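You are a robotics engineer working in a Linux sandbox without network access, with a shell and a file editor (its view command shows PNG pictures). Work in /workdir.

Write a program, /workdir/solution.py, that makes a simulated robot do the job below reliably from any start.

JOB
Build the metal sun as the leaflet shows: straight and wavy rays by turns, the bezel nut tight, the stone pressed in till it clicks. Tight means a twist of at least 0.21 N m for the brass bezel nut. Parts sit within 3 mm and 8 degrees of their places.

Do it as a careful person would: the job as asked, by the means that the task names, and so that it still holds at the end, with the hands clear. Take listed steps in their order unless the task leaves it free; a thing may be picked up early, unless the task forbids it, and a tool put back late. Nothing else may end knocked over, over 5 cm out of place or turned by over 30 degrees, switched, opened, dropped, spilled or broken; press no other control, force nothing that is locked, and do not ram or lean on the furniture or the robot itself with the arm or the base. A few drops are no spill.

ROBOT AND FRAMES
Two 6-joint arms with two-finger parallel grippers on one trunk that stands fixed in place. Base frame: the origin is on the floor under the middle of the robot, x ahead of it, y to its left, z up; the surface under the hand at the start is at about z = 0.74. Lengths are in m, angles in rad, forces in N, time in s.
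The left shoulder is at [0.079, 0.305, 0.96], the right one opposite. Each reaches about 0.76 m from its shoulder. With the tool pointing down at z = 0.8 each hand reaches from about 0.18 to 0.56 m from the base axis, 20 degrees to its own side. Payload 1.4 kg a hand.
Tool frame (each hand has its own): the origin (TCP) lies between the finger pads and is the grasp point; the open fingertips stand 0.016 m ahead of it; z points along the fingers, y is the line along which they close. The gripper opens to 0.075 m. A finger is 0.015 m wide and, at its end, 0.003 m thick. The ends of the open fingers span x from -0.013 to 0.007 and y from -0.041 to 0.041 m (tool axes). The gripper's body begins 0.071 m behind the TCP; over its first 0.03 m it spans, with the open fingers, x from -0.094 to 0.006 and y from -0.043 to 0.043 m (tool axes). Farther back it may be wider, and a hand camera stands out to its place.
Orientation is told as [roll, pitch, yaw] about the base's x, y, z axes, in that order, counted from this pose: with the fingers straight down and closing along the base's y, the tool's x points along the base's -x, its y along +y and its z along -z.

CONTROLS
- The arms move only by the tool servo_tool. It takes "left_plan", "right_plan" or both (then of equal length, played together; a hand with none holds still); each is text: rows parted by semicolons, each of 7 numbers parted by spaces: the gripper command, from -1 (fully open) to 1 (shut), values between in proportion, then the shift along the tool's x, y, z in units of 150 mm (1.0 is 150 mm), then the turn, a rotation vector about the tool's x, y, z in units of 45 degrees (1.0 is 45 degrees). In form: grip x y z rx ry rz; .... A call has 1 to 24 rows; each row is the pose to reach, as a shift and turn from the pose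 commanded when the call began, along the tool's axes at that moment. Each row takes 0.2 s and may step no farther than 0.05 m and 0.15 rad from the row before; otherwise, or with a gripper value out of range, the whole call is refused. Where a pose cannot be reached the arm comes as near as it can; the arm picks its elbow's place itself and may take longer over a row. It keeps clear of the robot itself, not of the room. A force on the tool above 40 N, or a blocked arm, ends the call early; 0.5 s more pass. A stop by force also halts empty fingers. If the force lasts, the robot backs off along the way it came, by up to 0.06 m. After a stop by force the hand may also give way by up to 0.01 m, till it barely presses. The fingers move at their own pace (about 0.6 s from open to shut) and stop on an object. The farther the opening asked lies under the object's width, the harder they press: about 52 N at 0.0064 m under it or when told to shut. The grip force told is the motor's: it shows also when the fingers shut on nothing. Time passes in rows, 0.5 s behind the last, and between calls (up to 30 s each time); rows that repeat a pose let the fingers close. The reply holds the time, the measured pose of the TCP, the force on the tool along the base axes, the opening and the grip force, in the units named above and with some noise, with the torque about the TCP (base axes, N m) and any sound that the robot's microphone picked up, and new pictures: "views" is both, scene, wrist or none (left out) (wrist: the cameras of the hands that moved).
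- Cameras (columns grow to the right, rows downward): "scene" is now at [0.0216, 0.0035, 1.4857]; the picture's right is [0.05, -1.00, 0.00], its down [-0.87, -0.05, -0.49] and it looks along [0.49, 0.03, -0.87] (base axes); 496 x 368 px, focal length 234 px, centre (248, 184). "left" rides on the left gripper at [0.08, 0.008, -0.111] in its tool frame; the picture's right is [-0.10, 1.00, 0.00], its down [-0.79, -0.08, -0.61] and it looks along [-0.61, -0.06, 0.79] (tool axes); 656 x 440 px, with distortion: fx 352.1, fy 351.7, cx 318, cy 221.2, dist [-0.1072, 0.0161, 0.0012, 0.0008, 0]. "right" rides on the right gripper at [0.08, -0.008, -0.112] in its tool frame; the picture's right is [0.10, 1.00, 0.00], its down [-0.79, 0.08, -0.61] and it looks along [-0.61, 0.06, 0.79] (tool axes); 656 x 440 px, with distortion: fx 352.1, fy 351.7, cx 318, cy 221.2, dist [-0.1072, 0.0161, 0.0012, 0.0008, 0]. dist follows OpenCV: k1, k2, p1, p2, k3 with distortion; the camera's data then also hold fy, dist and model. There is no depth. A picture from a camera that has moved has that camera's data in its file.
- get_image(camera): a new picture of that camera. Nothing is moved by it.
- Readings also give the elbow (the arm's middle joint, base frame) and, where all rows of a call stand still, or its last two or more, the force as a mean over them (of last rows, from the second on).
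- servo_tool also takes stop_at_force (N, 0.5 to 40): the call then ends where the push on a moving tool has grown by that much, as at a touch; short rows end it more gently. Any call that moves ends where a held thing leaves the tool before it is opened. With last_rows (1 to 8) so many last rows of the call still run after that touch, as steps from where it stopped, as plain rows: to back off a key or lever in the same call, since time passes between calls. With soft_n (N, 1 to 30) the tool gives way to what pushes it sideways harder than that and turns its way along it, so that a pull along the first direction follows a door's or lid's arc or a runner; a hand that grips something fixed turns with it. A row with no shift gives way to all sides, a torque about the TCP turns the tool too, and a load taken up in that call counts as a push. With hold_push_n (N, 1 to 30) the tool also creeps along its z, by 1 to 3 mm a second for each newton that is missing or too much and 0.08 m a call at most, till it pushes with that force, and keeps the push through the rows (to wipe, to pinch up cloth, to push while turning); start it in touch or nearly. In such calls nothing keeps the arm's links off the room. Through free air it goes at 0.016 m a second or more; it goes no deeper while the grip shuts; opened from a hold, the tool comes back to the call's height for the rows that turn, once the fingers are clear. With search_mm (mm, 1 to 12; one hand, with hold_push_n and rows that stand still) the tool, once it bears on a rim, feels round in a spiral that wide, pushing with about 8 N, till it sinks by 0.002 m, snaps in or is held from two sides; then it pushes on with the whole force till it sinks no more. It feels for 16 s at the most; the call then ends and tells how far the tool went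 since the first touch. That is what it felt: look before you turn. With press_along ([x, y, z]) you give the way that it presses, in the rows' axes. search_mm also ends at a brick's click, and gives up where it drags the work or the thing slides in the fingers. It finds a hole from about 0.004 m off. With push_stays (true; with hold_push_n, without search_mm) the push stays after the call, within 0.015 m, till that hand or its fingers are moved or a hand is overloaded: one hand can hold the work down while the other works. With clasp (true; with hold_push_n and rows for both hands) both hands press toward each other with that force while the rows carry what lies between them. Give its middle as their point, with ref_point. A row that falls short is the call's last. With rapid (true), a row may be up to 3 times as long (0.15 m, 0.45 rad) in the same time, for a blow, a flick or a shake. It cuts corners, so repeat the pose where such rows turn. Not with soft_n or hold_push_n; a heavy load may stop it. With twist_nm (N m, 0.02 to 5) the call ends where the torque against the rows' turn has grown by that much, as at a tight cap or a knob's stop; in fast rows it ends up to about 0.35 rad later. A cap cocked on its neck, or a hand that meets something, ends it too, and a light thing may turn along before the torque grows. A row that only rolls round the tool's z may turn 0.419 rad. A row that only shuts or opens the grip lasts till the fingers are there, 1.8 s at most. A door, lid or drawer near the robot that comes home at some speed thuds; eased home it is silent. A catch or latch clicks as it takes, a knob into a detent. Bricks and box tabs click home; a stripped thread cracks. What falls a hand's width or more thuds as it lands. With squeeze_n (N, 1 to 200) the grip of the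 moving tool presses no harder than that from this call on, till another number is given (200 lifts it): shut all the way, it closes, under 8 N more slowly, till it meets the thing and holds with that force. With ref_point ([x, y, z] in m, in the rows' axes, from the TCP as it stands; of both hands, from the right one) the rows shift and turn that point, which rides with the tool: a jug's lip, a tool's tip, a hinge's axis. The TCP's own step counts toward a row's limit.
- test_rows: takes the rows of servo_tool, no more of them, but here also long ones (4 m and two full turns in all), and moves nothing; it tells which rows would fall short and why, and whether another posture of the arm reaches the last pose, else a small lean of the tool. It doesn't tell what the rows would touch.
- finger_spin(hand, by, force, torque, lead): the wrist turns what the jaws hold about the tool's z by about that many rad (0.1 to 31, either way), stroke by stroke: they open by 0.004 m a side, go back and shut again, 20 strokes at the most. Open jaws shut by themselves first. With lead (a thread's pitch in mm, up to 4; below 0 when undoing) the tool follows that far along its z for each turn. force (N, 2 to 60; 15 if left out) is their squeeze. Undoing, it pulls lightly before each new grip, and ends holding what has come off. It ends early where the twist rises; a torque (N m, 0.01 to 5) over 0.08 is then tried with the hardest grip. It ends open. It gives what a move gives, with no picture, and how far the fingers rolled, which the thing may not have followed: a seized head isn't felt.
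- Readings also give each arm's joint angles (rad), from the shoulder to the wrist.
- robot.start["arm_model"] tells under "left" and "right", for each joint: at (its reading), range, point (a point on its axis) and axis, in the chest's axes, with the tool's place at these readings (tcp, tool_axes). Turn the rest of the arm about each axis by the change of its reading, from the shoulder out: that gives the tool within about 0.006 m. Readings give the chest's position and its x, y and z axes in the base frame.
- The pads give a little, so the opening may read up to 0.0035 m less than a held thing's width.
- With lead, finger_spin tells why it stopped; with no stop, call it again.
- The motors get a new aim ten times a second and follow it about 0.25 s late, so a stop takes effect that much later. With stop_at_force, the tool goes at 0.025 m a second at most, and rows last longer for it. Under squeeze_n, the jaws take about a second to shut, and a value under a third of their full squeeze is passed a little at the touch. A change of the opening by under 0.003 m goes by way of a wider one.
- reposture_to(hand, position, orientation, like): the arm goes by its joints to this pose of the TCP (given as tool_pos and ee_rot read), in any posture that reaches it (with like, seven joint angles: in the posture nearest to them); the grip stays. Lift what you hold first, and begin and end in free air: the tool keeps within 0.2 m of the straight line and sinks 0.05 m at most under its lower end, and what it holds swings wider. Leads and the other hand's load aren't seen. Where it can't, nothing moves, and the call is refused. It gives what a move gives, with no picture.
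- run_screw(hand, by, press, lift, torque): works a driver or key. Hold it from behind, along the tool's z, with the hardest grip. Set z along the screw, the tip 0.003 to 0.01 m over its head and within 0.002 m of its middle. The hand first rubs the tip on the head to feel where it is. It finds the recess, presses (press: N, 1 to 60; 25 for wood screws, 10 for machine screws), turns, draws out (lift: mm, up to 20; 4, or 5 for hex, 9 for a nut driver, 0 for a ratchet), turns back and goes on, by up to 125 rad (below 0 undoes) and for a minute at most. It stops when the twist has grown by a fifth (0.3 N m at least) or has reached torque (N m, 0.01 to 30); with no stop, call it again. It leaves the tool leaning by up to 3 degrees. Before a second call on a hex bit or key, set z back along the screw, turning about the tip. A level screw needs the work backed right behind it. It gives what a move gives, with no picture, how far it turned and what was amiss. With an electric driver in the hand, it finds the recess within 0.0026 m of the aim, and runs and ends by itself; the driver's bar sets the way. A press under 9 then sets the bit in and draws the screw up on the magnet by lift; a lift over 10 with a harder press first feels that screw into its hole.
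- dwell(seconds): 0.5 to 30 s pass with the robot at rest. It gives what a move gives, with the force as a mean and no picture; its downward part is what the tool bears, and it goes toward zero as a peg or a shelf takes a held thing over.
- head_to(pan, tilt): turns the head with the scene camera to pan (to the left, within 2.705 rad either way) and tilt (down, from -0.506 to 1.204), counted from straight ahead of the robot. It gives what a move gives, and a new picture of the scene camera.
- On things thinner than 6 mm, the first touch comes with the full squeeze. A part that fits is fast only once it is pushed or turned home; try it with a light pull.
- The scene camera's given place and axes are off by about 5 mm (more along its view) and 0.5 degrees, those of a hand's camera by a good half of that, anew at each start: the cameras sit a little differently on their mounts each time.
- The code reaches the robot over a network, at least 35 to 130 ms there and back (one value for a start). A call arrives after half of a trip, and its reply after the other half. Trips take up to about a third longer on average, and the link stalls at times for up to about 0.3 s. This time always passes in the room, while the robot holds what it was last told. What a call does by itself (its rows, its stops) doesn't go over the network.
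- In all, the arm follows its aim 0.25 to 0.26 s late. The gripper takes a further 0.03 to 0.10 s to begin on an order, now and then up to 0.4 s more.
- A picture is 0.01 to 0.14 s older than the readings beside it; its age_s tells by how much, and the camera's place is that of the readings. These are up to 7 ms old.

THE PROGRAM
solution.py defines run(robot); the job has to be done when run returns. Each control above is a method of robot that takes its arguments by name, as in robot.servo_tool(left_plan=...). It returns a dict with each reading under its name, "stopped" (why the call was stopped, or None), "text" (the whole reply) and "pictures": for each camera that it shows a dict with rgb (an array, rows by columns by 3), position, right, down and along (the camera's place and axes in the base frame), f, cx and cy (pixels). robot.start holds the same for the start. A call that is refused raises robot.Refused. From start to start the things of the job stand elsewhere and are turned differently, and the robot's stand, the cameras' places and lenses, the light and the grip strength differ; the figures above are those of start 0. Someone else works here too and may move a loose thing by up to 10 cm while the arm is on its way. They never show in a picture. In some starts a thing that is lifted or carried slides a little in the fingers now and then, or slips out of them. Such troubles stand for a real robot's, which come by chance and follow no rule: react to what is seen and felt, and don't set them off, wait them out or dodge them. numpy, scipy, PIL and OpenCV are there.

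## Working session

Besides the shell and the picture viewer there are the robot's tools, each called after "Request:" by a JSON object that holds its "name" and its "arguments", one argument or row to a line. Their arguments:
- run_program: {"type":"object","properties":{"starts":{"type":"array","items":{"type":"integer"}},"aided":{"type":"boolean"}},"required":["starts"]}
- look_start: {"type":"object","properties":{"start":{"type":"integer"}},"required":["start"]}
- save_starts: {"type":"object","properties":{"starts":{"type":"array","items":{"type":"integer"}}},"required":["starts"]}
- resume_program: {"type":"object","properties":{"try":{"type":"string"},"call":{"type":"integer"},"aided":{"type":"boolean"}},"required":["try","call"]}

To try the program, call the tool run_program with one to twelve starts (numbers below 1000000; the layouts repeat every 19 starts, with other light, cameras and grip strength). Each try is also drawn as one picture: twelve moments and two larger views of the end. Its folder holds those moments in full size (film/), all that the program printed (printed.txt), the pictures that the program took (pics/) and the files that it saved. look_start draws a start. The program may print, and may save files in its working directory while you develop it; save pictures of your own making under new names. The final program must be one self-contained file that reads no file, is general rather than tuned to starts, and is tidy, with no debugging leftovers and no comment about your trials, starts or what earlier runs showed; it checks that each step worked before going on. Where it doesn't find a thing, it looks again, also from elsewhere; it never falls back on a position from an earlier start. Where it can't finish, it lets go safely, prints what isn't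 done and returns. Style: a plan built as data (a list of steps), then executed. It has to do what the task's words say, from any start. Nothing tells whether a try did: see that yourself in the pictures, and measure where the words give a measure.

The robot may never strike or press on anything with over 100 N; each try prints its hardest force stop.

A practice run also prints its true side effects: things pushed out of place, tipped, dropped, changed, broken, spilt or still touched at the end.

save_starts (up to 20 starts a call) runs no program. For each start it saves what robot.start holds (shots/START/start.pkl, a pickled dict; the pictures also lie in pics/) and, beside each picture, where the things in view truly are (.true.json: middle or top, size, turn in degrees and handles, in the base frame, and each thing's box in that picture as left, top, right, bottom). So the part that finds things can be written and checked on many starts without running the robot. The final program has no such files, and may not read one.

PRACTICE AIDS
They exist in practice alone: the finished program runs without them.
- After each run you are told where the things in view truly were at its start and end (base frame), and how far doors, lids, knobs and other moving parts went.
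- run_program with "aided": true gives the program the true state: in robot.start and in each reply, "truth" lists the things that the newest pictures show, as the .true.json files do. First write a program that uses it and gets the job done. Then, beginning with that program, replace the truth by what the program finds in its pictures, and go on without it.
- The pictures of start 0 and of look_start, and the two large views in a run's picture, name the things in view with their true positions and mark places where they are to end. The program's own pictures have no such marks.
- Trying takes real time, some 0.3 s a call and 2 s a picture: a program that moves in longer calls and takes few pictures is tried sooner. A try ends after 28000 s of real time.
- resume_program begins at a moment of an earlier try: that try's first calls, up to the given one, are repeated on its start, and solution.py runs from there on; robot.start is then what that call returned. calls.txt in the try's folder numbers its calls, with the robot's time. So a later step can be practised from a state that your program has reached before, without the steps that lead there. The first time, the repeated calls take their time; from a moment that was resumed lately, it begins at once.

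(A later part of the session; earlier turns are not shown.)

```bash
cd /workdir && cat src/h_route.py src/z_plan.py
```

```text
# ---------------------------------------------------------------- grasps and routes

HAND_BODY = np.array([(0, 0, 16, 3), (88, 0, -112, 22)]      # balls in the tool frame: tips, camera, body
                     + [(x, y, -83, 12) for x in (-85, -3) for y in (-40, 40)]) * MM


def table_gap(tools):
    """How high the gripper's body and camera stay over the table."""
    return (carry(tools, HAND_BODY[1:, :3])[..., 2] - HAND_BODY[1:, 3]).min(-1) - TABLE_Z


def fingertips(width):
    """The fingertips' corners, when they are just clear of a thing this wide."""
    return np.array([(x, side * (width / 2 + 0.004), z) for side in (-1, 1) for x, z in ((0.003, 0.015), (-0.006, 0.012))])


@dataclass(eq=False)
class Grasp:
    hand: Hand
    tool: np.ndarray    # in the part's frame
    width: float
    lean: float = 0.0
    penalty: float = 0.0

    def distrust(self, part):
        """How often a grasp like this one has failed on a part."""
        return sum((g.hand, g.lean, g.penalty) == (self.hand, self.lean, self.penalty) for g in part.fumbles)

    @staticmethod
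    def all(hands, kind):
        """The ways to hold an upright part, each placed by the lowest corner of the fingertips.

        A ray is held with the camera on the side of its tab or, less gladly, of its tip.
        """
        corner = {"straight": [(8, 0, 0.3), (25, 0, 0.3)], "wavy": [(12.5, 2, 0.3), (30, 2, 0.3)],
                  "hub": [(-6, 0, 10.5)], "plate": [(-6, 0, 5.5)], "nut": [(-6, 0, 3)], "stone": [(-6, 0, 4.5)]}[kind]
        return [Grasp(hand, pose(np.multiply(xyz, MM)) @ spin(side * np.pi) @ shift(lean * 0.18 * MM)
                      @ pointing(0, lean * DEG) @ shift(-6 * MM, 0, -16 * MM), WIDTHS[kind], lean * DEG, 0.4 * side)
                for hand in hands for side, xyz in enumerate(corner) for lean in (0, 12, 24, 33, 40, 45)]

    @staticmethod
    def pinches(hands, part):
        """The ways to hold a part however it lies, with the fingers closing level."""
        axis = part.pose[:3, 0 if part.kind in RAYS else 2]
        yaws = bearing(axis) + np.arange(0, 360, 180 if norm(axis[:2]) > 0.25 else 30) * DEG
        middles = {"straight": [(x, 0, 4) for x in (16, 6, 28)], "wavy": [(x, 1, 4) for x in (20, 6, 34)],
                   "hub": [(0, 0, 17)], "plate": [(0, 0, 10)]}.get(part.kind, [(0, 0, 7.5)])
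        grasps = []
        for (rank, middle), yaw in itertools.product(enumerate(middles), yaws):
            frame = pose(carry(part.pose, np.multiply(middle, MM)), (0, 0, yaw))
            depth = min(0.0045, frame[2, 3] - TABLE_Z - 0.0003)
            x, y, z = carry(inv(frame) @ part.pose, part.shape.points).T
            y = y[(np.abs(x) < 0.006) & (z > 0.001 - depth)] if part.kind in RAYS + ("nut", "stone") else []
            width, centre = (np.ptp(y), (y.max() + y.min()) / 2) if len(y) else (WIDTHS[part.kind], 0)
            for lean in np.array([-38, -20, 0, 20, 33, 44]) * DEG:
                tool = frame @ shift(0.007 * lean, centre, 0.006 * np.sin(abs(lean)) - depth) @ pointing(0, lean)
                grasps += [Grasp(hand, inv(part.pose) @ tool @ shift(z=-0.016), width, lean, 0.3 * rank) for hand in hands]
        return grasps


def landings(part, held, width):
    """The ways to stand a held part on the table, in the frame of its upright place: the most upright first."""
    found = []
    for turn in [np.eye(4)] + [pose(turn=(side * DEG, 0, 0)) @ pointing(0, lean * DEG) @ held
                               for side in (0, -25, 25, -45, 45) for lean in range(-60, 66, 5)]:
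        axis = np.array([turn[2, 1], -turn[2, 0], 0])
        turn = pose(turn=axis / (norm(axis) + 1e-12) * tilt_of(turn))
        foot = part.shape.corners[carry(turn, part.shape.corners)[:, 2].argmin()]
        where = shift(*foot[:2]) @ turn @ pose(-foot)
        where = shift(z=max(0.001 - carry(where @ inv(held), fingertips(width))[:, 2].min(), 0)) @ where
        if table_gap(shift(z=TABLE_Z) @ where @ inv(held)) > 0.009:
            found.append(where)
    return sorted(found, key=tilt_of)


def turns(kind, poses):
    """Poses, with a new last axis for the turns that make no difference to a part."""
    angles = [0] if kind in RAYS else np.arange(-180, 180, 18) * DEG
    return np.asarray(poses)[..., None, :, :] @ np.array([spin(a) for a in angles])


class Router:
    """Finds who takes a part how, and where it's put down on the way when one move won't do."""

    def __init__(self, hands, view, others):
        self.hands, self.view = hands, view
        self.discs = np.concatenate([np.zeros((0, 4))] + [p.discs for p in others])
        self.covered = np.full(view.room.shape, 0.1)    # how far each cell lies from the other parts
        for x, y, _, radius in self.discs:
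            rows, cols = (slice(*axis.searchsorted([at - radius - 0.1, at + radius + 0.1]))
                          for axis, at in ((view.Y, y), (view.X, x)))
            window = self.covered[rows, cols]
            np.minimum(window, np.hypot(view.X[cols] - x, view.Y[rows, None] - y) - radius, out=window)

    def finger_gap(self, width, tools):
        """How far the fingers stay from other parts when they are just clear of the one they take."""
        return self.view.at(self.covered, carry(tools, fingertips(width))).min(-1) - 0.003

    def room(self, hand, tools):
        """The room left to the joints' limits at these poses; none where the hand would touch something."""
        room = np.minimum(hand.room(tools), hand.room(shift(z=0.04) @ tools))
        body, radii = carry(tools, HAND_BODY[:, :3]), HAND_BODY[:, 3]
        leeway = self.view.at(self.view.leeway, body) + 0.35 * (body[..., 2] - TABLE_Z) - radii
        clear, low = (leeway > 0.006) & (body[..., 1] > self.view.right - 0.06), body[..., 1:, 2] - radii[1:]
        for x, y, top, radius in self.discs[self.discs[:, 2] > low.min(initial=1) - 0.004]:
            clear[..., 1:] &= (low > top + 0.004) | (norm(body[..., 1:, :2] - [x, y]) > radius + radii[1:] + 0.008)
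        return np.where(clear.all(-1) & (table_gap(tools) > 0.002), room, 0)

    def costs(self, grasp, poses, crowded=False):
        """What it costs to hold a part at each pose; infinite where it can't be done."""
        tools = poses @ grasp.tool
        room, gap = self.room(grasp.hand, tools), 1 if crowded else self.finger_gap(grasp.width, tools)
        cost = (grasp.lean / 0.6) ** 2 + grasp.penalty + 0.3 * np.exp(-4 * room.clip(0)) + 2 * np.exp(-gap / 0.004)
        return np.where((room > 0.05) & (gap > -0.004), cost, np.inf)

    def taking_cost(self, kind, poses, crowded=False):
        return np.min([self.costs(g, turns(kind, poses), crowded).min(-1) for g in Grasp.all(self.hands, kind)], axis=0)

    def best_pinch(self, part):
        """The grasp that best lifts a part out from among others and lets it be turned upright, or None."""
        options = []
        for grasp in Grasp.pinches(self.hands, part):
            cost = 0.3 * self.costs(grasp, part.pose, crowded=True) + 1.5 * grasp.distrust(part)
            if np.isfinite(cost):
                tips = carry(part.pose @ grasp.tool, fingertips(grasp.width))[:, None]
                clash = np.minimum(self.discs[:, 3] - norm(tips[..., :2] - self.discs[:, :2]), self.discs[:, 2] - tips[..., 2])
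                tilt = min(map(tilt_of, landings(part, inv(grasp.tool), grasp.width)), default=np.pi)
                options.append((cost + grasp.penalty + 300 * max(clash.max() + 0.002, 0) + 4 * tilt, len(options), grasp))
        return min(options)[2] if options else None

    def best_rake(self, part):
        """(hand, the tool's poses at both ends) of a fingertip stroke that draws a part within reach."""
        discs, strokes, ends, crowding = DISCS[part.kind][part.kind in ("hub", "plate"):], [], [], []
        for hand, swerve, x in itertools.product(self.hands, (-0.6, -0.3, 0, 0.3, 0.6),
                                                 (-0.006, 0.004, 0.012, 0.019, 0.03, 0.042) if part.kind in RAYS else [0]):
            touch = carry(part.pose, [x, 0, 0])[:2]
            outward = bearing(touch - hand.arm.base)
            away = heading(outward + swerve)
            along, across = ((carry(part.pose, discs[:, :3])[:, :2] - touch) @ np.transpose([away, [-away[1], away[0]]])).T
            depth = np.where(np.abs(across) < discs[:, 3] + 0.008, along + discs[:, 3], 0).max()
            lift = part.pose[2, 3] - TABLE_Z + {"hub": 0.012, "plate": 0.006}.get(part.kind, -0.001)
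            tip = on_table(touch + (depth + 0.012) * away, height=lift)
            tools = np.array([tip @ pointing(outward, tilt * DEG) @ spin(roll * DEG) @ shift(-6 * MM, 0, -16 * MM)
                              for tilt in (10, 20, 30, 38, 45, 50, 55) for roll in (-60, 60)])
            tools = tools[self.room(hand, tools) > 0.05]
            moved, gap = part.pose, self.view.at(self.covered, tip[:2, 3]) - 0.004
            for length in np.arange(1, 11) * 0.01 if len(tools) else []:
                moved = pushed(part.kind, moved, x, -0.01 * away)
                points = carry(moved, DISCS[part.kind][:, :3])
                gap = min(gap, (self.view.at(self.covered, points) - DISCS[part.kind][:, 3]).min())
                strokes.append((hand, tools[0], shift(*(-(length + 0.018) * away)) @ tools[0]))
                ends.append([moved, shift(*(0.012 * away)) @ moved])
                crowding.append(np.exp(-gap / 0.008) + 4 * length + swerve ** 2 + 20 * max(depth - 0.012, 0)
                                + 30 * max(norm(carry(moved, [0.02, 0, 0])[:2] - hand.arm.base) - 0.55, 0))
        if not strokes:
            raise Failure("the %s lies out of reach" % NAMES[part.kind])
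        return strokes[np.argmin(np.minimum(self.taking_cost(part.kind, np.array(ends)), 4).mean(1) + crowding)]

    def carrying_way(self, hand, tool):
        """The joints' path for a held part: round other parts where it can be, else just above them."""
        discs, options = DISCS[hand.part.kind], []
        depth = (carry(tool, [0, 0, 0.016]) - (tool @ hand.held)[:3, 3])[2]
        for bow in 0, 0.05, -0.05, 0.1, -0.1, 0.15, -0.15, 0.2, -0.2:
            path = hand.way_to(tool, 0.015 + depth, bow)
            tools = np.array([hand.calibration.tool(hand, q) for q in path])
            points, steps = carry(tools @ hand.held, discs[:, :3])[..., :2], norm(np.diff(tools[:, :3, 3], axis=0))
            gaps = (norm(points[..., None, :] - self.discs[:, :2]) - discs[:, 3:]).min(1) - self.discs[:, 3]
            height = self.discs[gaps.min(0) < 0.03, 2].max(initial=TABLE_Z + 0.004) + 0.011 - TABLE_Z
            unsafe = (self.room(hand, tools) <= 0).sum() + (self.view.at(self.view.room, points) < discs[:, 3] + 0.02).sum()
            cost = steps @ (1 + 6 * (gaps[1:] < 0).any(1)) + abs(bow) / 2 + unsafe
            options.append((cost, height + depth, bow))
        return hand.way_to(tool, *min(options)[1:])

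    def free_places(self, kind, site):
        """Poses where a part can be put down, outside the sun's site, and how cramped each is."""
        x, y = np.meshgrid(np.arange(self.view.near, 0.6, 0.02), np.arange(-0.56, 0.56, 0.02))
        yaws = np.arange(0, 360, 20) * DEG if kind in RAYS else np.zeros(1)
        poses = many_on_table(x.reshape(-1, 1), y.reshape(-1, 1), yaws).reshape(-1, 4, 4)
        points, radii = carry(poses, DISCS[kind][:, :3])[..., :2], DISCS[kind][:, 3]
        gaps = np.minimum(self.view.at(self.covered, points), self.view.at(self.view.room, points))
        gap = (np.minimum(gaps, norm(points - site) - SUN_RADIUS - 0.005) - radii).min(-1)
        return poses[gap > 0.012], np.exp(-gap[gap > 0.012] / 0.02)

    def next_move(self, part, finish, site, aside=False):
        """(cost, grasp, the part's pose as taken, its pose as put down, whether that is the goal).

        finish(grasp) gives the cost and pose of the goal; with aside the part only leaves the site.
        """
        grasps, here = Grasp.all(self.hands, part.kind), turns(part.kind, part.pose)
        taking = np.array([self.costs(g, here) + 0.5 * g.distrust(part) for g in grasps])
        ends = [finish(g) for g in grasps]
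        holding = np.array([cost for cost, _ in ends])
        total = taking.min(1) + holding
        g = total.argmin()
        if not aside and total[g] < 1.6 or not np.isfinite(taking).any():
            return total[g], grasps[g], here[taking[g].argmin()], ends[g][1], True
        places, cramped = self.free_places(part.kind, site)
        places = turns(part.kind, places)
        putting = np.array([self.costs(g, places) for g in grasps])
        least, onward = putting.min(2) + cramped, holding
        for _ in range(2):
            rest = (least + onward[:, None]).min(0) + 1.5 + norm(places[:, 0, :2, 3] - site)
            onward = np.minimum(holding, (least + rest).min(1, initial=np.inf))
        way = norm(places[:, 0, :2, 3] - part.pose[:2, 3])
        staged = taking.min(1)[:, None] + least + way + (np.minimum(rest, 8) if aside else rest)
        if not aside and total[g] <= staged.min(initial=np.inf) + 0.5 or not staged.size:
            return np.inf if aside else total[g], grasps[g], here[taking[g].argmin()], ends[g][1], True
        g, k = np.unravel_index(staged.argmin(), staged.shape)
        return staged[g, k], grasps[g], here[taking[g].argmin()], places[k, putting[g, k].argmin()], False

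    def goal(self, kind, target, builder):
        """The finish for next_move: a part's place in the sun, held upright enough."""
        most = {"hub": 45, "plate": 30, "nut": 1, "stone": 15}.get(kind, 26) * DEG
        poses = turns(kind, target)

        def finish(grasp):
            if grasp.lean > most or kind != "hub" and grasp.hand is not builder:
                return np.inf, None
            costs = self.costs(grasp, poses, crowded=True)
            return costs.min(), poses[costs.argmin()]
        return finish

    def choose_site(self, hub, parts):
        """The hub's pose and the arm that reaches all round it, with few parts in the way."""
        x, y = np.meshgrid(np.arange(self.view.near + 0.1, 0.56, 0.01), np.arange(-0.4, 0.4, 0.01))
        sites = np.r_[[hub.xy], np.c_[x.ravel(), y.ravel()]]
        room = self.view.at(self.view.room, sites)
        base = np.where(room > 0.095, 40 * np.maximum(0.135 - room, 0), np.inf) + (np.arange(len(sites)) > 0)
        for part in parts:
            base = base + in_site(part, sites)
        options = []
        for hand in self.hands:
            hubs = many_on_table(*sites.T, bearing(sites - hand.arm.base))
            upright = hubs @ shift(0.015, 0, 0.035) @ pointing()
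            seats = hubs[:, None] @ np.array([seat(k / 2) for k in range(20)])
            seating = np.min([self.costs(g, seats @ shift(0.01), crowded=True)
                              for g in Grasp.all([hand], "wavy") if g.lean < 0.3], axis=0).sum(1) / 2
            handed = sum(min(self.costs(g, turns(p.kind, p.pose)).min() for g in Grasp.all([hand], p.kind)) > 1
                         for p in parts)
            middle = 8 * np.maximum(0.17 - SIDES[hand.side] * sites[:, 1], 0) * (sites[:, 0] > 0.42)
            cost = base + seating + handed + middle + np.where(hand.room(upright) > 0.05, 0, np.inf)
            options.append((cost.min(), hubs[cost.argmin()], hand))
        cost, site, hand = min(options, key=lambda option: option[0])
        if np.isinf(cost):
            raise Failure("there is no place within reach to build the sun")
        return site, hand


def pushed(kind, where, x, step):
    """A part's pose after the point x on its axis is dragged by a small step."""
    lever = where[:2, 0] * (x - 0.019) * (kind in RAYS)
    angle = (lever[0] * step[1] - lever[1] * step[0]) / (lever @ lever + 0.019 ** 2)
    return shift(*step) @ where @ shift(x) @ spin(angle) @ shift(-x)


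def in_site(part, sites):
    """Whether a part lies where the sun will stand (for one site or many)."""
    discs = part.discs
    return (norm(np.asarray(sites)[..., None, :] - discs[:, :2]) - discs[:, 3]).min(-1) < SUN_RADIUS + 0.008


# ---------------------------------------------------------------- the plan

@dataclass
class Step:
    title: str
    skill: Callable     # does the step, or raises Failure
    done: Callable      # tells whether the step is done
    arguments: tuple = ()


PLAN = [
    Step("set the hub where it can be worked on", Workshop.prepare, Workshop.ready),
    *(Step("put a %s ray into pocket %d" % (kind, pocket + 1), Workshop.add_ray, Workshop.has, (kind, pocket))
      for first, kind in enumerate(RAYS) for pocket in range(first, 10, 2)),
    Step("put the face plate on", Workshop.add_plate, lambda shop: shop.has("plate")),
    Step("start the bezel nut on the stud", Workshop.start_nut, lambda shop: shop.has("nut")),
    Step("screw the bezel nut tight", Workshop.tighten_nut, lambda shop: shop.twist > 1.3 * TIGHT),
    Step("set the stone on the bezel", Workshop.add_stone, lambda shop: shop.has("stone")),
    Step("press the stone in till it clicks", Workshop.press_stone, lambda shop: shop.pressed and shop.clicked()),
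    Step("look the finished sun over", Workshop.last_look, lambda shop: shop.finished),
]
ATTEMPTS = 8


def build(shop):
    """Work on the first step that isn't done, till none is left; returns those that are left."""
    attempts = Counter()
    while True:
        left = [step for step in PLAN if not step.done(shop, *step.arguments)]
        if not left or attempts[left[0].title] == ATTEMPTS:
            return left
        step = left[0]
        attempts[step.title] += 1
        try:
            Hand.note("=====", step.title, shop.robot.mark(shop, step.title))
            shop.recover()
            shop.survey()
            if step is next((s for s in PLAN if not s.done(shop, *s.arguments)), None):
                step.skill(shop, *step.arguments)
        except Failure as trouble:
            print("Trouble (%s): %s." % (step.title, trouble))
            Hand.note("TROUBLE", trouble)


def run(robot):
    shop = Workshop(robot)
    left = build(shop)
    for finish in shop.recover, shop.park:
        try:
            finish()
        except Failure as trouble:
            print("Trouble (getting the hands clear): %s." % trouble)
    if left:
        print("Not done: %s." % "; ".join(step.title for step in left))
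    else:
        print("The sun is built: the nut is tightened with %.2f N m, and the stone has clicked." % shop.twist)
```

```bash
cd /workdir && sed -n 1,290p src/i_work.py
```

```text
# ---------------------------------------------------------------- the work

TIGHT, HOLD_DOWN, STROKE = 0.21, 12.0, 2.85    # the twist asked for (N m), the push with it (N), one stroke (rad)


class Workshop:
    """What is known of the table, and the skills that change it."""

    def __init__(self, robot):
        self.robot, self.calibration, self.sounds = robot, Calibration(), []
        self.hands = [Hand(robot, side, self.calibration, self.sounds) for side in SIDES]
        self.parts = [Part(kind) for kind in ("hub", "plate", "nut", "stone") + RAYS * 5]
        self.hub, self.plate, self.nut, self.stone = self.parts[:4]
        self.hub.fittings = self.parts[1:]
        self.offset = np.zeros(2)      # from the head camera's idea of a place to the hands'
        self.view = self.site = self.builder = None
        self.glances = 0
        self.twist = 0.0               # how tight the nut is (N m)
        self.prepared = self.pressed = self.finished = False

    def known(self, *without):
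        return [p for p in self.parts if p.pose is not None and p not in without]

    def missing(self):
        return [p for p in self.parts if p.pose is None]

    def loose(self, *kinds):
        return [p for p in self.known(self.hub) if p.place is None and p.kind in (kinds or NAMES)]

    def has(self, kind, pocket=None):
        return any(p.kind == kind and pocket in (None, pocket_of(p.place)) for p in self.hub.built)

    def ready(self):
        """Whether the hub stands where the builder can work on it."""
        at_site = self.prepared and self.hub.pose is not None and norm(self.hub.xy - self.site[:2, 3]) < 0.02
        return at_site and not self.hub.astray or bool(self.hub.built)

    def clicked(self):
        return self.has("stone") and self.sounds[-1:] in (["snap"], ["click"])

    def router(self, *without):
        return Router(self.hands, self.view, self.known(*without))

    def use(self, hand):
        for other in self.hands:
            if other is not hand:
                other.park()
        return hand

    def park(self):
        self.use(None)

    def lose(self, part):
        part.last, part.pose, part.place, part.astray = part.last if part.pose is None else part.xy, None, None, False
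        self.calibration.forget(part)

    # ---- finding the parts

    def look_at(self, xy, hand=None, turn=0.0, height=0.075):
        """Hold a hand's camera over a place; returns the hand and its picture."""
        hand = self.use(hand or min(self.hands, key=lambda h: norm(xy - h.arm.base)))
        outward, router = bearing(xy - hand.arm.base), self.router()
        for lean, short, yaw in itertools.product((0, 10, 20, 28, 35), (0, 0.02), (turn, turn / 2, 0)):
            tool = on_table(xy, outward + yaw, height + 0.016) @ shift(-short - lean * 2.4 * MM) @ pointing(0, lean * DEG)
            if router.room(hand, tool) > 0.08:
                hand.opening = hand.FULL_OPENING
                hand.travel(tool)
                return hand, hand.look()
        raise Failure("a place on the table can't be looked at")

    def measure(self, hand, picture, part, xy, radius):
        """Measure a part where it should be; if it isn't there, it has to be sought anew."""
        if part.astray:
            spread = spread_of(part.kind, 0.003, 0.002, 0.03, 0.05)
            fit = picture.fit(part.shape, inv(picture.camera) @ part.pose, spread, WIDE)
            part.pose, found = picture.camera @ fit.pose, fit.share > 0.45
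            Hand.note("measure astray", part.kind, mmdeg(as_vector(part.pose)), round(fit.share, 2))
        else:
            found = measure(hand, picture, part, xy, radius, [p.xy for p in self.known(part)])
        if not found:
            self.lose(part)
            raise Failure("the %s isn't where it should be" % NAMES[part.kind])

    def identify(self, spot):
        """Look closely at a spot for parts that haven't been seen yet; returns the one found there."""
        wanted = {p.kind: p for p in self.missing() if p.last is None and p.kind in spot.kinds}
        if wanted:
            self.glances += 1
            hand, picture = self.look_at(spot.xy, turn=(0, 1.0, -1.0)[self.glances % 3])
            for part in (wanted[kind] for kind in spot.kinds if kind in wanted):
                if measure(hand, picture, part, spot.xy, max(spot.size, 0.04), [p.xy for p in self.known()]):
                    return part
        return None

    def seek(self, xy, radius, kinds=NAMES):
        """Look at a place from two sides for missing parts, which may lie any way up or on other parts."""
        if not any(p.kind in kinds for p in self.missing()):
            return
        self.glances += 1
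        hand, first = self.look_at(xy, turn=(0.6, 0.9, 1.2)[self.glances % 3])
        pictures = first, self.look_at(xy, hand, -0.9, height=0.06)[1]
        fresh = [p for p in self.known(*self.hub.built) if norm(p.xy - xy) < radius + 0.15]
        while fresh is not None:
            for picture in pictures:
                account_for(picture, fresh)
            others = self.known(*self.hub.built * (self.hub.pose is None))
            found = [(*find_astray(pictures, p, xy, radius, others), p)
                     for p in {p.kind: p for p in self.missing() if p.kind in kinds}.values()]
            share, where, part = max(found, key=lambda f: f[0], default=(0, None, None))
            fresh = [self.adopt(part, where)] if share > 0.55 else None

    def adopt(self, part, where):
        """Note a part that has been found again: in its place, lying ready on the table, or astray."""
        part.pose, place = where, None if self.hub.pose is None or part is self.hub else inv(self.hub.pose) @ where
        if part.built:
            self.note_sun(levelled(where))
        elif place is not None and sits_well(part.kind, place) and self.is_due(part.kind, place):
            part.place = place if part.kind in RAYS else shift(z=place[2, 3])
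        elif tilt_of(where) < 4.5 * DEG and where[2, 3] < TABLE_Z + 0.004:
            part.pose = levelled(where)
        else:
            part.astray = True
        Hand.note("ADOPT", part.kind, mmdeg(as_vector(where)), round(tilt_of(where) / DEG), "astray" * part.astray, "built" * (part.place is not None))
        return part

    def is_due(self, kind, place):
        """Whether all that comes before this part in this place has been built in."""
        if kind in RAYS:
            pocket = pocket_of(place)
            return RAYS[pocket % 2] == kind and not self.has(kind, pocket) and self.ready()
        return {"plate": len(self.hub.built) >= 10, "nut": self.has("plate"), "stone": self.twist > TIGHT}[kind]

    def overlook(self):
        """Take in the table with the head camera, and identify the parts that haven't been seen yet."""
        self.park()
        picture = Picture(self.robot.head_to(pan=0.0, tilt=1.05)["pictures"]["scene"])
        self.view, pairs = TableView(picture, self.offset), []
        for part in self.known(*self.hub.built):
            if not self.view.shows(part):
                self.lose(part)
            else:
                pairs += [part.xy - s.xy for s in self.view.spots if s.size < 0.055 and norm(part.xy - s.xy) < 0.02]
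        for spot in sorted(self.view.unexplained(self.known()), key=lambda s: s.xy[1]) + self.view.spots:
            part = self.identify(spot)
            pairs += [part.xy - spot.xy] if part else []
        self.offset = self.offset + (np.median(pairs, axis=0) if len(pairs) > 2 else 0)
        self.view = TableView(picture, self.offset)
        Hand.note("survey", len(self.view.spots), (self.offset * 1e3).round(1), [p.kind for p in self.missing()])

    def survey(self):
        """Check that all lies where it's thought to; find what doesn't, and set right what lies astray."""
        for _ in range(12):
            self.overlook()
            for spot in self.view.unexplained(self.known()):
                self.seek(spot.xy, min(spot.size, 0.08) + 0.025, spot.kinds)
            for part in self.missing():
                if part.pose is None and part.last is not None:
                    self.seek(part.last, 0.07)
            astray = [p for p in self.parts if p.astray]
            if not astray:
                break
            self.free(max(astray, key=lambda p: p.discs[:, 2].mean()))
        for spot in self.view.spots:
            self.seek(spot.xy, min(spot.size, 0.09) + 0.025, spot.kinds)
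        amiss = self.missing() + [p for p in self.parts if p.astray]
        if amiss:
            raise Failure("not found lying ready: " + ", ".join(NAMES[p.kind] for p in amiss))

    # ---- looking at the sun

    def note_sun(self, where):
        self.hub.pose = where
        for part in self.hub.built:
            part.pose = where @ part.place

    def track_sun(self, picture, loosely=False):
        """Fit the hub with all that is built into it, from where it was last seen."""
        sun, guess = self.hub.shape, inv(picture.camera) @ levelled(self.hub.pose)
        spread = [0.004, 0.004, 0.002, 0.01, 0.01, 0.03 if loosely else 0.01]
        fit = picture.fit(sun, guess, spread, WIDE)
        for x, y in [(1, 0), (-1, 0), (0, 1), (0, -1)] if fit.share < 0.8 else []:
            fit = max(fit, picture.fit(sun, guess @ shift(0.005 * x, 0.005 * y), spread, WIDE), key=lambda f: f.score)
        for angle in np.r_[1:13, -12:0] * 3 * DEG if fit.share < 0.65 else []:
            fit = max(fit, picture.fit(sun, guess @ spin(angle), spread, WIDE), key=lambda f: f.score)
        Hand.note("sun", mmdeg(as_vector(inv(self.hub.pose) @ picture.camera @ fit.pose)), round(fit.share, 2), int(fit.score))
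        if fit.share < 0.55:
            self.lose(self.hub)
            raise Failure("the sun isn't where it was")
        self.note_sun(picture.camera @ fit.pose)
        return fit.pose

    def seating(self, picture, hub, part):
        """A built-in part's pose in the hub's frame as the picture shows it, and the share of its edges found."""
        behind, proper = [(self.hub.shape_without(part), hub)], proper_place(part.kind, part.place)
        if part.kind in RAYS:
            fit = picture.fit(part.shape, hub @ proper, spread_of(part.kind, 0.002, 0.001, 0.02, 0.04), WIDE[2:], behind)
        else:
            spread = spread_of(part.kind, 0.001 if part.kind == "stone" else 1e-5, 0.003, 0.02, 0)
            fit = max((picture.fit(part.shape, hub @ shift(z=z * MM) @ part.place, spread, FINE * 2, behind)
                       for z in (-1, 0, 1)), key=lambda f: f.score)
        Hand.note("sits", part.kind, mmdeg(as_vector(inv(proper) @ inv(hub) @ fit.pose)), round(fit.share, 2))
        return inv(hub) @ fit.pose, fit.share

    def inspect(self, turn):
        """Measure the sun from above, and how each part sits in it; returns those that don't sit well."""
        picture = self.look_at(self.hub.xy, self.builder, turn)[1]
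        hub, built, amiss = self.track_sun(picture, loosely=True), self.hub.built, []
        if built and not self.has("plate"):
            rays = Shape.joined([(p.shape, p.place) for p in built])
            hub = picture.fit(SHAPES["hub"], hub, [0.002, 0.002, 0.001, 0.005, 0.005, 0.02], FINE, [(rays, hub)]).pose
        for part in built:
            place, share = self.seating(picture, hub, part)
            enough = 0.35 if part.kind not in RAYS else 0.6 if self.has("plate") else 0.74
            if share < enough or not sits_well(part.kind, place):
                amiss.append(part)
            elif part.kind in RAYS:
                part.place = place
        self.note_sun(picture.camera @ hub)
        return amiss

    def check(self):
        """Look the sun over; what two views show out of place has to be found anew, unless it's shut in."""
        votes = Counter(self.inspect(0.9) + self.inspect(-0.9))
        votes.update(self.inspect(0) if 1 in votes.values() else [])
        amiss, top = [p for p in votes if votes[p] > 1], max(p.place[2, 3] for p in self.hub.built)
        for part in amiss:
            if part.place[2, 3] > top - 0.004:
                self.lose(part)
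        if amiss:
            raise Failure("not seated: " + ", ".join(NAMES[p.kind] for p in amiss))

    # ---- handling loose parts

    def take(self, part, grasp, where):
        """Pick a part up, unless it's no longer as planned for; `where` is its pose, turned to suit the grasp."""
        hand, turn = self.use(grasp.hand), inv(part.pose) @ where
        part.fumbles += (grasp,)
        gap = self.router(part).finger_gap(grasp.width, where @ grasp.tool)
        hand.opening = grasp.width + np.clip(gap + 0.008, 0.007, 0.018)
        hand.travel(shift(z=0.03) @ where @ grasp.tool)
        self.measure(hand, hand.look(), part, part.xy, 0.04)
        planned, where = where, part.pose @ turn if part.kind in RAYS else pose(part.pose[:3, 3], where[:3, :3])
        change = as_vector(inv(planned) @ where)
        if norm(change[:3]) > 0.014 or norm(change[3:]) > 0.2 or hand.room(where @ grasp.tool) < 0.02:
            return False
        hand.descend(where @ grasp.tool, within=1.3 * MM, tries=3)
        hand.grip(0)
        self.calibration.forget(part)
        Hand.note("take", hand.side[0], part.kind, int(grasp.lean / DEG), grasp.penalty, round(grasp.width, 4), hand.width)
        if abs(hand.width - grasp.width + 0.0015) > (0.3 * grasp.width if part.astray else 0.003):
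            self.lose(part)
            raise Failure("the fingers didn't close on the " + NAMES[part.kind])
        off_centre = (inv(hand.tool) @ where @ grasp.tool)[1, 3]
        hand.part, hand.grip_width, part.fumbles = part, hand.width, part.fumbles[:-1]
        hand.held = hand.gripped = shift(y=-off_centre) @ inv(hand.tool) @ part.pose
        hand.move(shift(z=0.012) @ hand.tool, step=0.006)
        return True

    def holding_at(self, hand, where, tool):
        """The tool's pose that has the held part at `where`; a round part keeps the heading of `tool`."""
        if hand.part.kind not in RAYS:
            where = where @ spin(yaw_of(inv(where) @ tool @ hand.held))
        return where @ inv(hand.held)

    def carry_to(self, hand, tool):
        hand.follow(self.router(hand.part).carrying_way(hand, tool))

    def let_go(self, hand):
        hand.part = hand.held = None
        hand.grip(hand.width + 0.011)
        hand.move(shift(z=0.03) @ hand.tool, step=0.008)

    def put_down(self, hand, where, tool):
        """Set the held part on the table and look where it has come to lie."""
        part = hand.part
        self.carry_to(hand, shift(z=0.015) @ self.holding_at(hand, where, tool))
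        hand.move(shift(z=-0.003) @ self.holding_at(hand, where, tool), step=0.004)
        part.pose = levelled(hand.tool @ hand.held)
        self.let_go(hand)
        if part.astray:
            self.lose(part)
        else:
            self.measure(hand, hand.look(), part, part.xy, 0.025)

    def put_away(self, hand):
        """Set the held part down at the handiest free place, as nearly upright as the arm can hold it there."""
        part, router, grasp = hand.part, self.router(hand.part), Grasp(hand, inv(hand.held), hand.width)
        places, costs = router.free_places(part.kind, self.site[:2, 3])
```

```bash
cd /workdir && sed -n 290,560p src/i_work.py; cat dbg.py x3.py build.sh
```

```text
        places, costs = router.free_places(part.kind, self.site[:2, 3])
        costs = costs + 10 * norm(places[:, :2, 3] - hand.tool[:2, 3]) + router.taking_cost(part.kind, places)
        handiest = costs.argsort()[:1500]
        for landing in landings(part, hand.held, hand.width):
            wheres = turns(part.kind, places[handiest]) @ landing
            total = router.costs(grasp, wheres) + costs[handiest, None]
            if np.isfinite(total).any():
                where, part.astray = wheres[np.unravel_index(total.argmin(), total.shape)], part.astray or tilt_of(landing) > 0.1
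                Hand.note("put away", part.kind, round(tilt_of(landing) / DEG), mmdeg(as_vector(where)))
                return self.put_down(hand, where, where @ grasp.tool)
        raise Failure("there is no place to put the %s down" % NAMES[part.kind])

    def recover(self):
        """Get the hands empty and clear of the table after a step has failed."""
        for hand in self.hands:
            part, hand.part = hand.part, None
            if part and part.place is None:
                hand.grip(0)
                part.pose = hand.tool @ hand.held
                if hand.width > 0.6 * hand.grip_width:
                    hand.part = part
                    hand.move(shift(z=0.012) @ hand.tool, step=0.006)
                    self.put_away(hand)
                else:
                    self.lose(part)
            if hand.opening == 0:
                self.let_go(hand)

    def rake(self, part):
        """Draw a part that can't be grasped towards the robot with a fingertip."""
        hand, first, last = self.router(part).best_rake(part)
        self.measure(*self.look_at(part.xy, hand, height=0.055), part, part.xy, 0.04)
        hand, first, last = self.router(part).best_rake(part)
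        Hand.note("rake", hand.side[0], part.kind, (first[:3, 3] * 1e3).round(), (last[:3, 3] * 1e3).round(), np.arccos(-first[2, 2]) / DEG)
        self.use(hand).opening = 0
        hand.travel(shift(z=0.025) @ first)
        hand.descend(shift(z=0.003) @ first, drop=0.015, within=2.5 * MM, tries=2)
        self.calibration.forget(part)
        hand.move(first, last, step=0.006)
        back = (first - last)[:2, 3]
        hand.move(shift(*(0.01 * back / norm(back)), 0.02) @ last, step=0.008)
        near = part.xy - 0.6 * back
        self.measure(*self.look_at(near, hand), part, near, 0.05)

    def free(self, part):
        """Shift a part that can't be taken as it lies: lift it out and set it down upright, or draw it nearer."""
        far = not part.astray and np.isinf(self.router(part).taking_cost(part.kind, part.pose, crowded=True))
        grasp = None if far else self.router(part).best_pinch(part)
        if grasp is None:
            self.rake(part)
        elif self.take(part, grasp, part.pose):
            self.put_away(grasp.hand)

    def fetch(self, part, target, aside=False):
        """Get a part into a hand that can set it on the target, or with aside only out of the site.

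        Returns that hand and the planned pose of its tool.
        """
        for _ in range(10):
            router = self.router(part)
            cost, grasp, here, there, final = router.next_move(
                part, router.goal(part.kind, target, self.builder), self.site[:2, 3], aside)
            if np.isinf(cost):
                self.free(part)
            elif self.take(part, grasp, here):
                if final:
                    return grasp.hand, there @ grasp.tool
                self.put_down(grasp.hand, there, there @ grasp.tool)
            if aside and not in_site(part, self.site[:2, 3]):
                return None
        raise Failure("the %s can't be brought to its place" % NAMES[part.kind])

    # ---- building

    def line_up(self, hand, place, tool, clear):
        """Hold the part `clear` above its place in the sun, as the camera sees both; returns its height."""
        points = np.array([(-0.014, 0, 0), (0, 0, 0)]) * (hand.part.kind in RAYS)
        self.carry_to(hand, shift(z=clear + 0.008) @ self.holding_at(hand, self.hub.pose @ place, tool))
        for attempt in range(8):
            if attempt:
                hand.descend(shift(z=clear) @ self.holding_at(hand, self.hub.pose @ place, tool), within=0.6 * MM)
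            picture = hand.look()
            measure_held(hand, picture)
            self.track_sun(picture)
            miss = inv(self.hub.pose @ place) @ hand.tool @ hand.held
            Hand.note("MISS", mmdeg(as_vector(miss)))
            sideways = (carry(miss, points) - points)[:, :2] * [0.5 if hand.part.kind in RAYS else 1, 1]
            if attempt and norm(sideways).max() < (0.6 + attempt / 15) * MM:
                break
        return miss[2, 3]

    def set_in(self, hand, place, tool, clear):
        """Lower the held part into its place; if it comes to rest too high, try again, also a little to the side."""
        for x, y in (0, 0), (0, 0), (0.5, 0.9), (0.5, -0.9):
            height, start = self.line_up(hand, place @ shift(x * MM, y * MM), tool, clear), hand.tool[2, 3]
            hand.sink(height + 0.005)
            Hand.note("SUNK", x, y, round(height * 1e3, 1), round((start - hand.tool[2, 3]) * 1e3, 1), hand.reply[hand.side + "_force"])
            if start - hand.tool[2, 3] > height - 0.002:
                return
            hand.move(shift(z=start + 0.004 - hand.tool[2, 3]) @ hand.tool, step=0.005)
        raise Failure("the %s doesn't go into its place" % NAMES[hand.part.kind])

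    def confirm(self, hand, place):
        """Let go, and check that the part sits in its place."""
        hand.part.place = place
        self.note_sun(self.hub.pose)
        self.let_go(hand)
        self.check()

    def prepare(self):
        """Choose where to build, bring everything within reach, clear the site and set the hub there."""
        for _ in range(8):
            far = [p for p in self.parts if np.isinf(self.router(p).taking_cost(p.kind, p.pose, crowded=True))]
            if not far:
                break
            self.rake(min(far, key=lambda p: p.xy[0]))
        if self.site is None:
            self.site, self.builder = self.router(*self.parts).choose_site(self.hub, self.loose())
            Hand.note("site", self.builder.side, self.site[:2, 3])
        self.clear_site()
        if norm(self.hub.xy - self.site[:2, 3]) > 0.008:
            hand, tool = self.fetch(self.hub, self.site)
            self.put_down(hand, self.site, tool)
        for turn in 1.0, -1.0, 0:
            self.measure(*self.look_at(self.hub.xy, self.builder, turn), self.hub, self.hub.xy, 0.02)
        self.prepared = True

    def clear_site(self):
        while True:
            inside = [p for p in self.loose() if in_site(p, self.site[:2, 3])]
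            if not inside:
                return
            part = min(inside, key=lambda p: self.router(p).taking_cost(p.kind, p.pose))
            self.fetch(part, self.site @ PLACES.get(part.kind, seat(0)), aside=True)

    def bring(self, part, place):
        """Get a part into the builder's hand; returns the planned pose of its tool."""
        self.site = on_table(self.hub.xy, yaw_of(self.site)) if self.hub.built else self.site
        self.clear_site()
        return self.fetch(part, levelled(self.hub.pose) @ place)[1]

    def add_ray(self, kind, pocket):
        def effort(part):
            router = self.router(part)
            finish = router.goal(kind, levelled(self.hub.pose) @ seat(pocket), self.builder)
            direct = min(router.costs(g, part.pose) + finish(g)[0] for g in Grasp.all([self.builder], kind))
            return min(direct, 4.0) + norm(part.xy - self.hub.xy)

        tool = self.bring(min(self.loose(kind), key=effort), seat(pocket))
        self.set_in(self.builder, seat(pocket) @ shift(0.4 * MM), tool, 0.0095)
        self.confirm(self.builder, seat(pocket))

    def add_plate(self):
        self.set_in(self.builder, PLACES["plate"], self.bring(self.plate, PLACES["plate"]), 0.025)
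        self.confirm(self.builder, PLACES["plate"])

    def over_stud(self, height, turn):
        """The builder's tool upright on the stud's axis, its fingertips this high over the table."""
        outward = bearing(self.hub.xy - self.builder.arm.base)
        return on_table(self.hub.xy, outward + turn, height + 0.016) @ pointing()

    def start_nut(self):
        """Set the nut on the stud and turn it till a light pull shows that the thread has caught."""
        hand = self.builder
        self.bring(self.nut, PLACES["nut"])
        for _ in range(4):
            hand.sink(self.line_up(hand, PLACES["nut"], self.over_stud(0, STROKE / 2), 0.012) - THREAD + 0.003)
            self.nut.place = shift(z=THREAD - PITCH * STROKE / (2 * np.pi)) @ PLACES["nut"]
            self.note_sun(self.hub.pose)
            hand.screw(self.hub.xy, STROKE)
            hand.exert(0)
            low = hand.tool[2, 3]
            hand.exert(-6)
            rise = hand.tool[2, 3] - low
            hand.exert(0)
            Hand.note("PULL", round(rise * 1e3, 1), hand.reply[hand.side + "_force"])
            if rise < 0.0025:
                return self.let_go(hand)
            self.nut.place = None
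        raise Failure("the nut doesn't catch on the stud")

    def grip_nut(self):
        """Measure how high the nut stands on the stud, and close the builder's fingers on it."""
        hand, nut = self.use(self.builder), self.nut
        hand.opening = WIDTHS["nut"] + 0.018
        hand.travel(self.over_stud(nut.place[2, 3] + 0.018, STROKE / 2), 0.04)
        picture = hand.look()
        place, share = self.seating(picture, self.track_sun(picture, loosely=True), nut)
        if share < 0.35:
            self.lose(nut)
            raise Failure("the nut isn't on the stud")
        nut.place = shift(z=place[2, 3])
        hand.descend(self.over_stud(place[2, 3] + 0.0045, STROKE / 2), within=1.2 * MM, tries=3)
        hand.grip(0)
        if abs(hand.width - WIDTHS["nut"] + 0.0015) > 0.003:
            raise Failure("the fingers didn't close on the nut")

    def wrench(self, idle):
        """Twist the gripped nut harder and harder, with a push that keeps the sun from spinning."""
        hand, felt = self.builder, []
        hand.exert(HOLD_DOWN)
        start = hand.tool
        for twist in np.arange(0.45, 1.5, 0.06):
            felt.append(hand.exert(HOLD_DOWN, twist) - idle)
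            if len(felt) > 2 and (np.mean(felt[-3:]) > 1.6 * TIGHT or norm((hand.tool - start)[:2, 3]) > 0.005):
                break
        Hand.note("TWIST", np.round(felt, 2), idle, mmdeg(as_vector(inv(start) @ hand.tool)))
        return min(np.mean(felt[-3:]), felt[-1] + 0.04)

    def tighten_nut(self):
        """Run the nut down stroke by stroke till it resists or takes the sun along, then tighten it."""
        hand, idle, resisted = self.builder, [0.05], False
        for _ in range(24):
            before = self.hub.pose
            self.grip_nut()
            spun = abs(yaw_of(inv(before) @ self.hub.pose)) > 10 * DEG
            if (resisted or spun) and self.nut.place[2, 3] < PLACES["nut"][2, 3] + 0.003:
                self.twist = self.wrench(np.median(idle))
                resisted = self.twist > 0.5 * TIGHT
            else:
                idle.append(hand.screw(self.hub.xy, STROKE))
                resisted = bool(hand.reply["stopped"])
            hand.exert(0)
            hand.grip(WIDTHS["nut"] + 0.018)
            if self.twist > 1.3 * TIGHT:
                self.nut.place = PLACES["nut"]
                self.let_go(hand)
                return self.check()
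        raise Failure("the nut doesn't get tight")

    def add_stone(self):
        hand = self.builder
        height = self.line_up(hand, PLACES["stone"], self.bring(self.stone, PLACES["stone"]), 0.008)
        self.sounds.clear()
        self.pressed = False
        hand.sink(height + 0.001)
        self.confirm(hand, PLACES["stone"])

    def press_stone(self):
        """Press on the stone's top with shut fingertips, harder and harder till it has clicked."""
        hand, top = self.use(self.builder), PLACES["stone"][2, 3] + 0.015
        hand.opening = 0
        hand.travel(self.over_stud(top + 0.02, 0))
        self.track_sun(hand.look(), loosely=True)
        hand.descend(self.over_stud(top + 0.007, 0), within=0.8 * MM)
        hand.sink(0.007)
        for push in range(4, 25, 4):
            hand.exert(push)
            Hand.note("  press", push, hand.reply[hand.side + "_force"])
            if self.clicked() and push >= 12:
                break
        hand.exert(0)
        self.let_go(hand)
        self.pressed = True
        if not self.clicked():
            self.check()
            raise Failure("the stone hasn't clicked")

    def last_look(self):
        self.check()
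        self.finished = True


# ---- development wrapper
import pickle as _pk
np.set_printoptions(suppress=True, linewidth=200, precision=3)
_F = open('dbg.txt', 'w')
def mmdeg(v): return np.r_[v[:3]*1e3, v[3:]/DEG].round(1)
def note(*a): print(*a, file=_F, flush=True)
Hand.note = staticmethod(note)
class Spy:
    def __init__(s, robot):
        s.r = robot; s.start = robot.start; s.Refused = robot.Refused; s.log = [('start', {}, robot.start)]; s.states = {}
        if 'arm_model' not in s.start: s.start['arm_model'] = _pk.load(open('/workdir/shots/0/start.pkl', 'rb'))['arm_model']
    def __getattr__(s, name):
        def f(**k):
            r = getattr(s.r, name)(**k); s.log.append((name, k, r))
            known = ('stopped', 'text', 'clock', 'pictures', 'chest', 'head', 'left_', 'right_', 'truth', 'taken', 'stops so far', 'hardest press')
            extra = {a: b for a, b in r.items() if not a.startswith(known) and 'joints allow' not in a}
            if r.get('stopped') or extra or name not in ('servo_tool', 'get_image'): note('#', len(s.log)-1, name, r.get('stopped'), extra)
            if name == 'get_image': note('# pic', len(s.log)-1)
            return r
        return f
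    def save(s): _pk.dump(s.log, open('log.pkl', 'wb')); _pk.dump(s.states, open('states.pkl', 'wb'))
    def mark(s, shop, title): s.states[len(s.log)-1] = (title, snapshot(shop)); return len(s.log)-1
KIND={'sun hub':'hub','straight brass ray':'straight','wavy copper ray':'wavy','copper face plate':'plate','brass bezel nut':'nut','turquoise centre stone':'stone'}

def snapshot(shop):
    P=shop.parts; c=shop.calibration
    return copy.deepcopy(dict(parts=[(p.kind,p.pose,p.place) for p in P],flags=dict(prepared=shop.prepared,twist=shop.twist,pressed=shop.pressed),extra=[(p.astray,p.last) for p in P],sounds=shop.sounds,offset=shop.offset,site=shop.site,builder=shop.builder and shop.builder.side,state=c.state,cover=c.cover,
        slots={(k if isinstance(k,str) else P.index(k)):v for k,v in c.slots.items()},
        hands=[dict(mount=h.mount,mount_fits=h.mount_fits,aim=h.aim,opening=h.opening,held=h.held,gripped=h.gripped,grip_width=h.grip_width,part=h.part and P.index(h.part)) for h in shop.hands]))
def restore(shop,S):
    P=shop.parts; c=shop.calibration
    for p,(k,a,b) in zip(P,S['parts']): p.pose,p.place=a,b
    shop.offset,shop.site,c.state,c.cover=S['offset'],S['site'],S['state'],S['cover']
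    F=dict(S['flags']); F.setdefault('prepared',F.pop('ready',False)); F.pop('clicked',0); shop.__dict__.update(F); shop.sounds[:]=S.get('sounds',[])
    for p,(a,b) in zip(P,S.get('extra',[(False,None)]*14)): p.astray,p.last=a,b
    shop.builder=next((h for h in shop.hands if h.side==S['builder']),None)
    c.slots={(k if isinstance(k,str) else P[k]):v for k,v in S['slots'].items()}
    for h,d in zip(shop.hands,S['hands']):
        h.__dict__.update(d); h.part=None if d['part'] is None else P[d['part']]
def truths(robot,kind):
    for n,k,r in robot.log[::-1]:
        t=[(t['centre'],t['yaw'],t['tilt']) for t in r.get('truth',[]) if KIND.get(t['name'])==kind]
        if t: return t
    return []
_run=run
def run(robot):
    robot=Spy(robot)
    try: _run(robot)
    finally: robot.save()
cd /workdir; cat src/[a-z]_*.py dbg.py $1 > solution.py; python lint.py /workdir/solution.py
```

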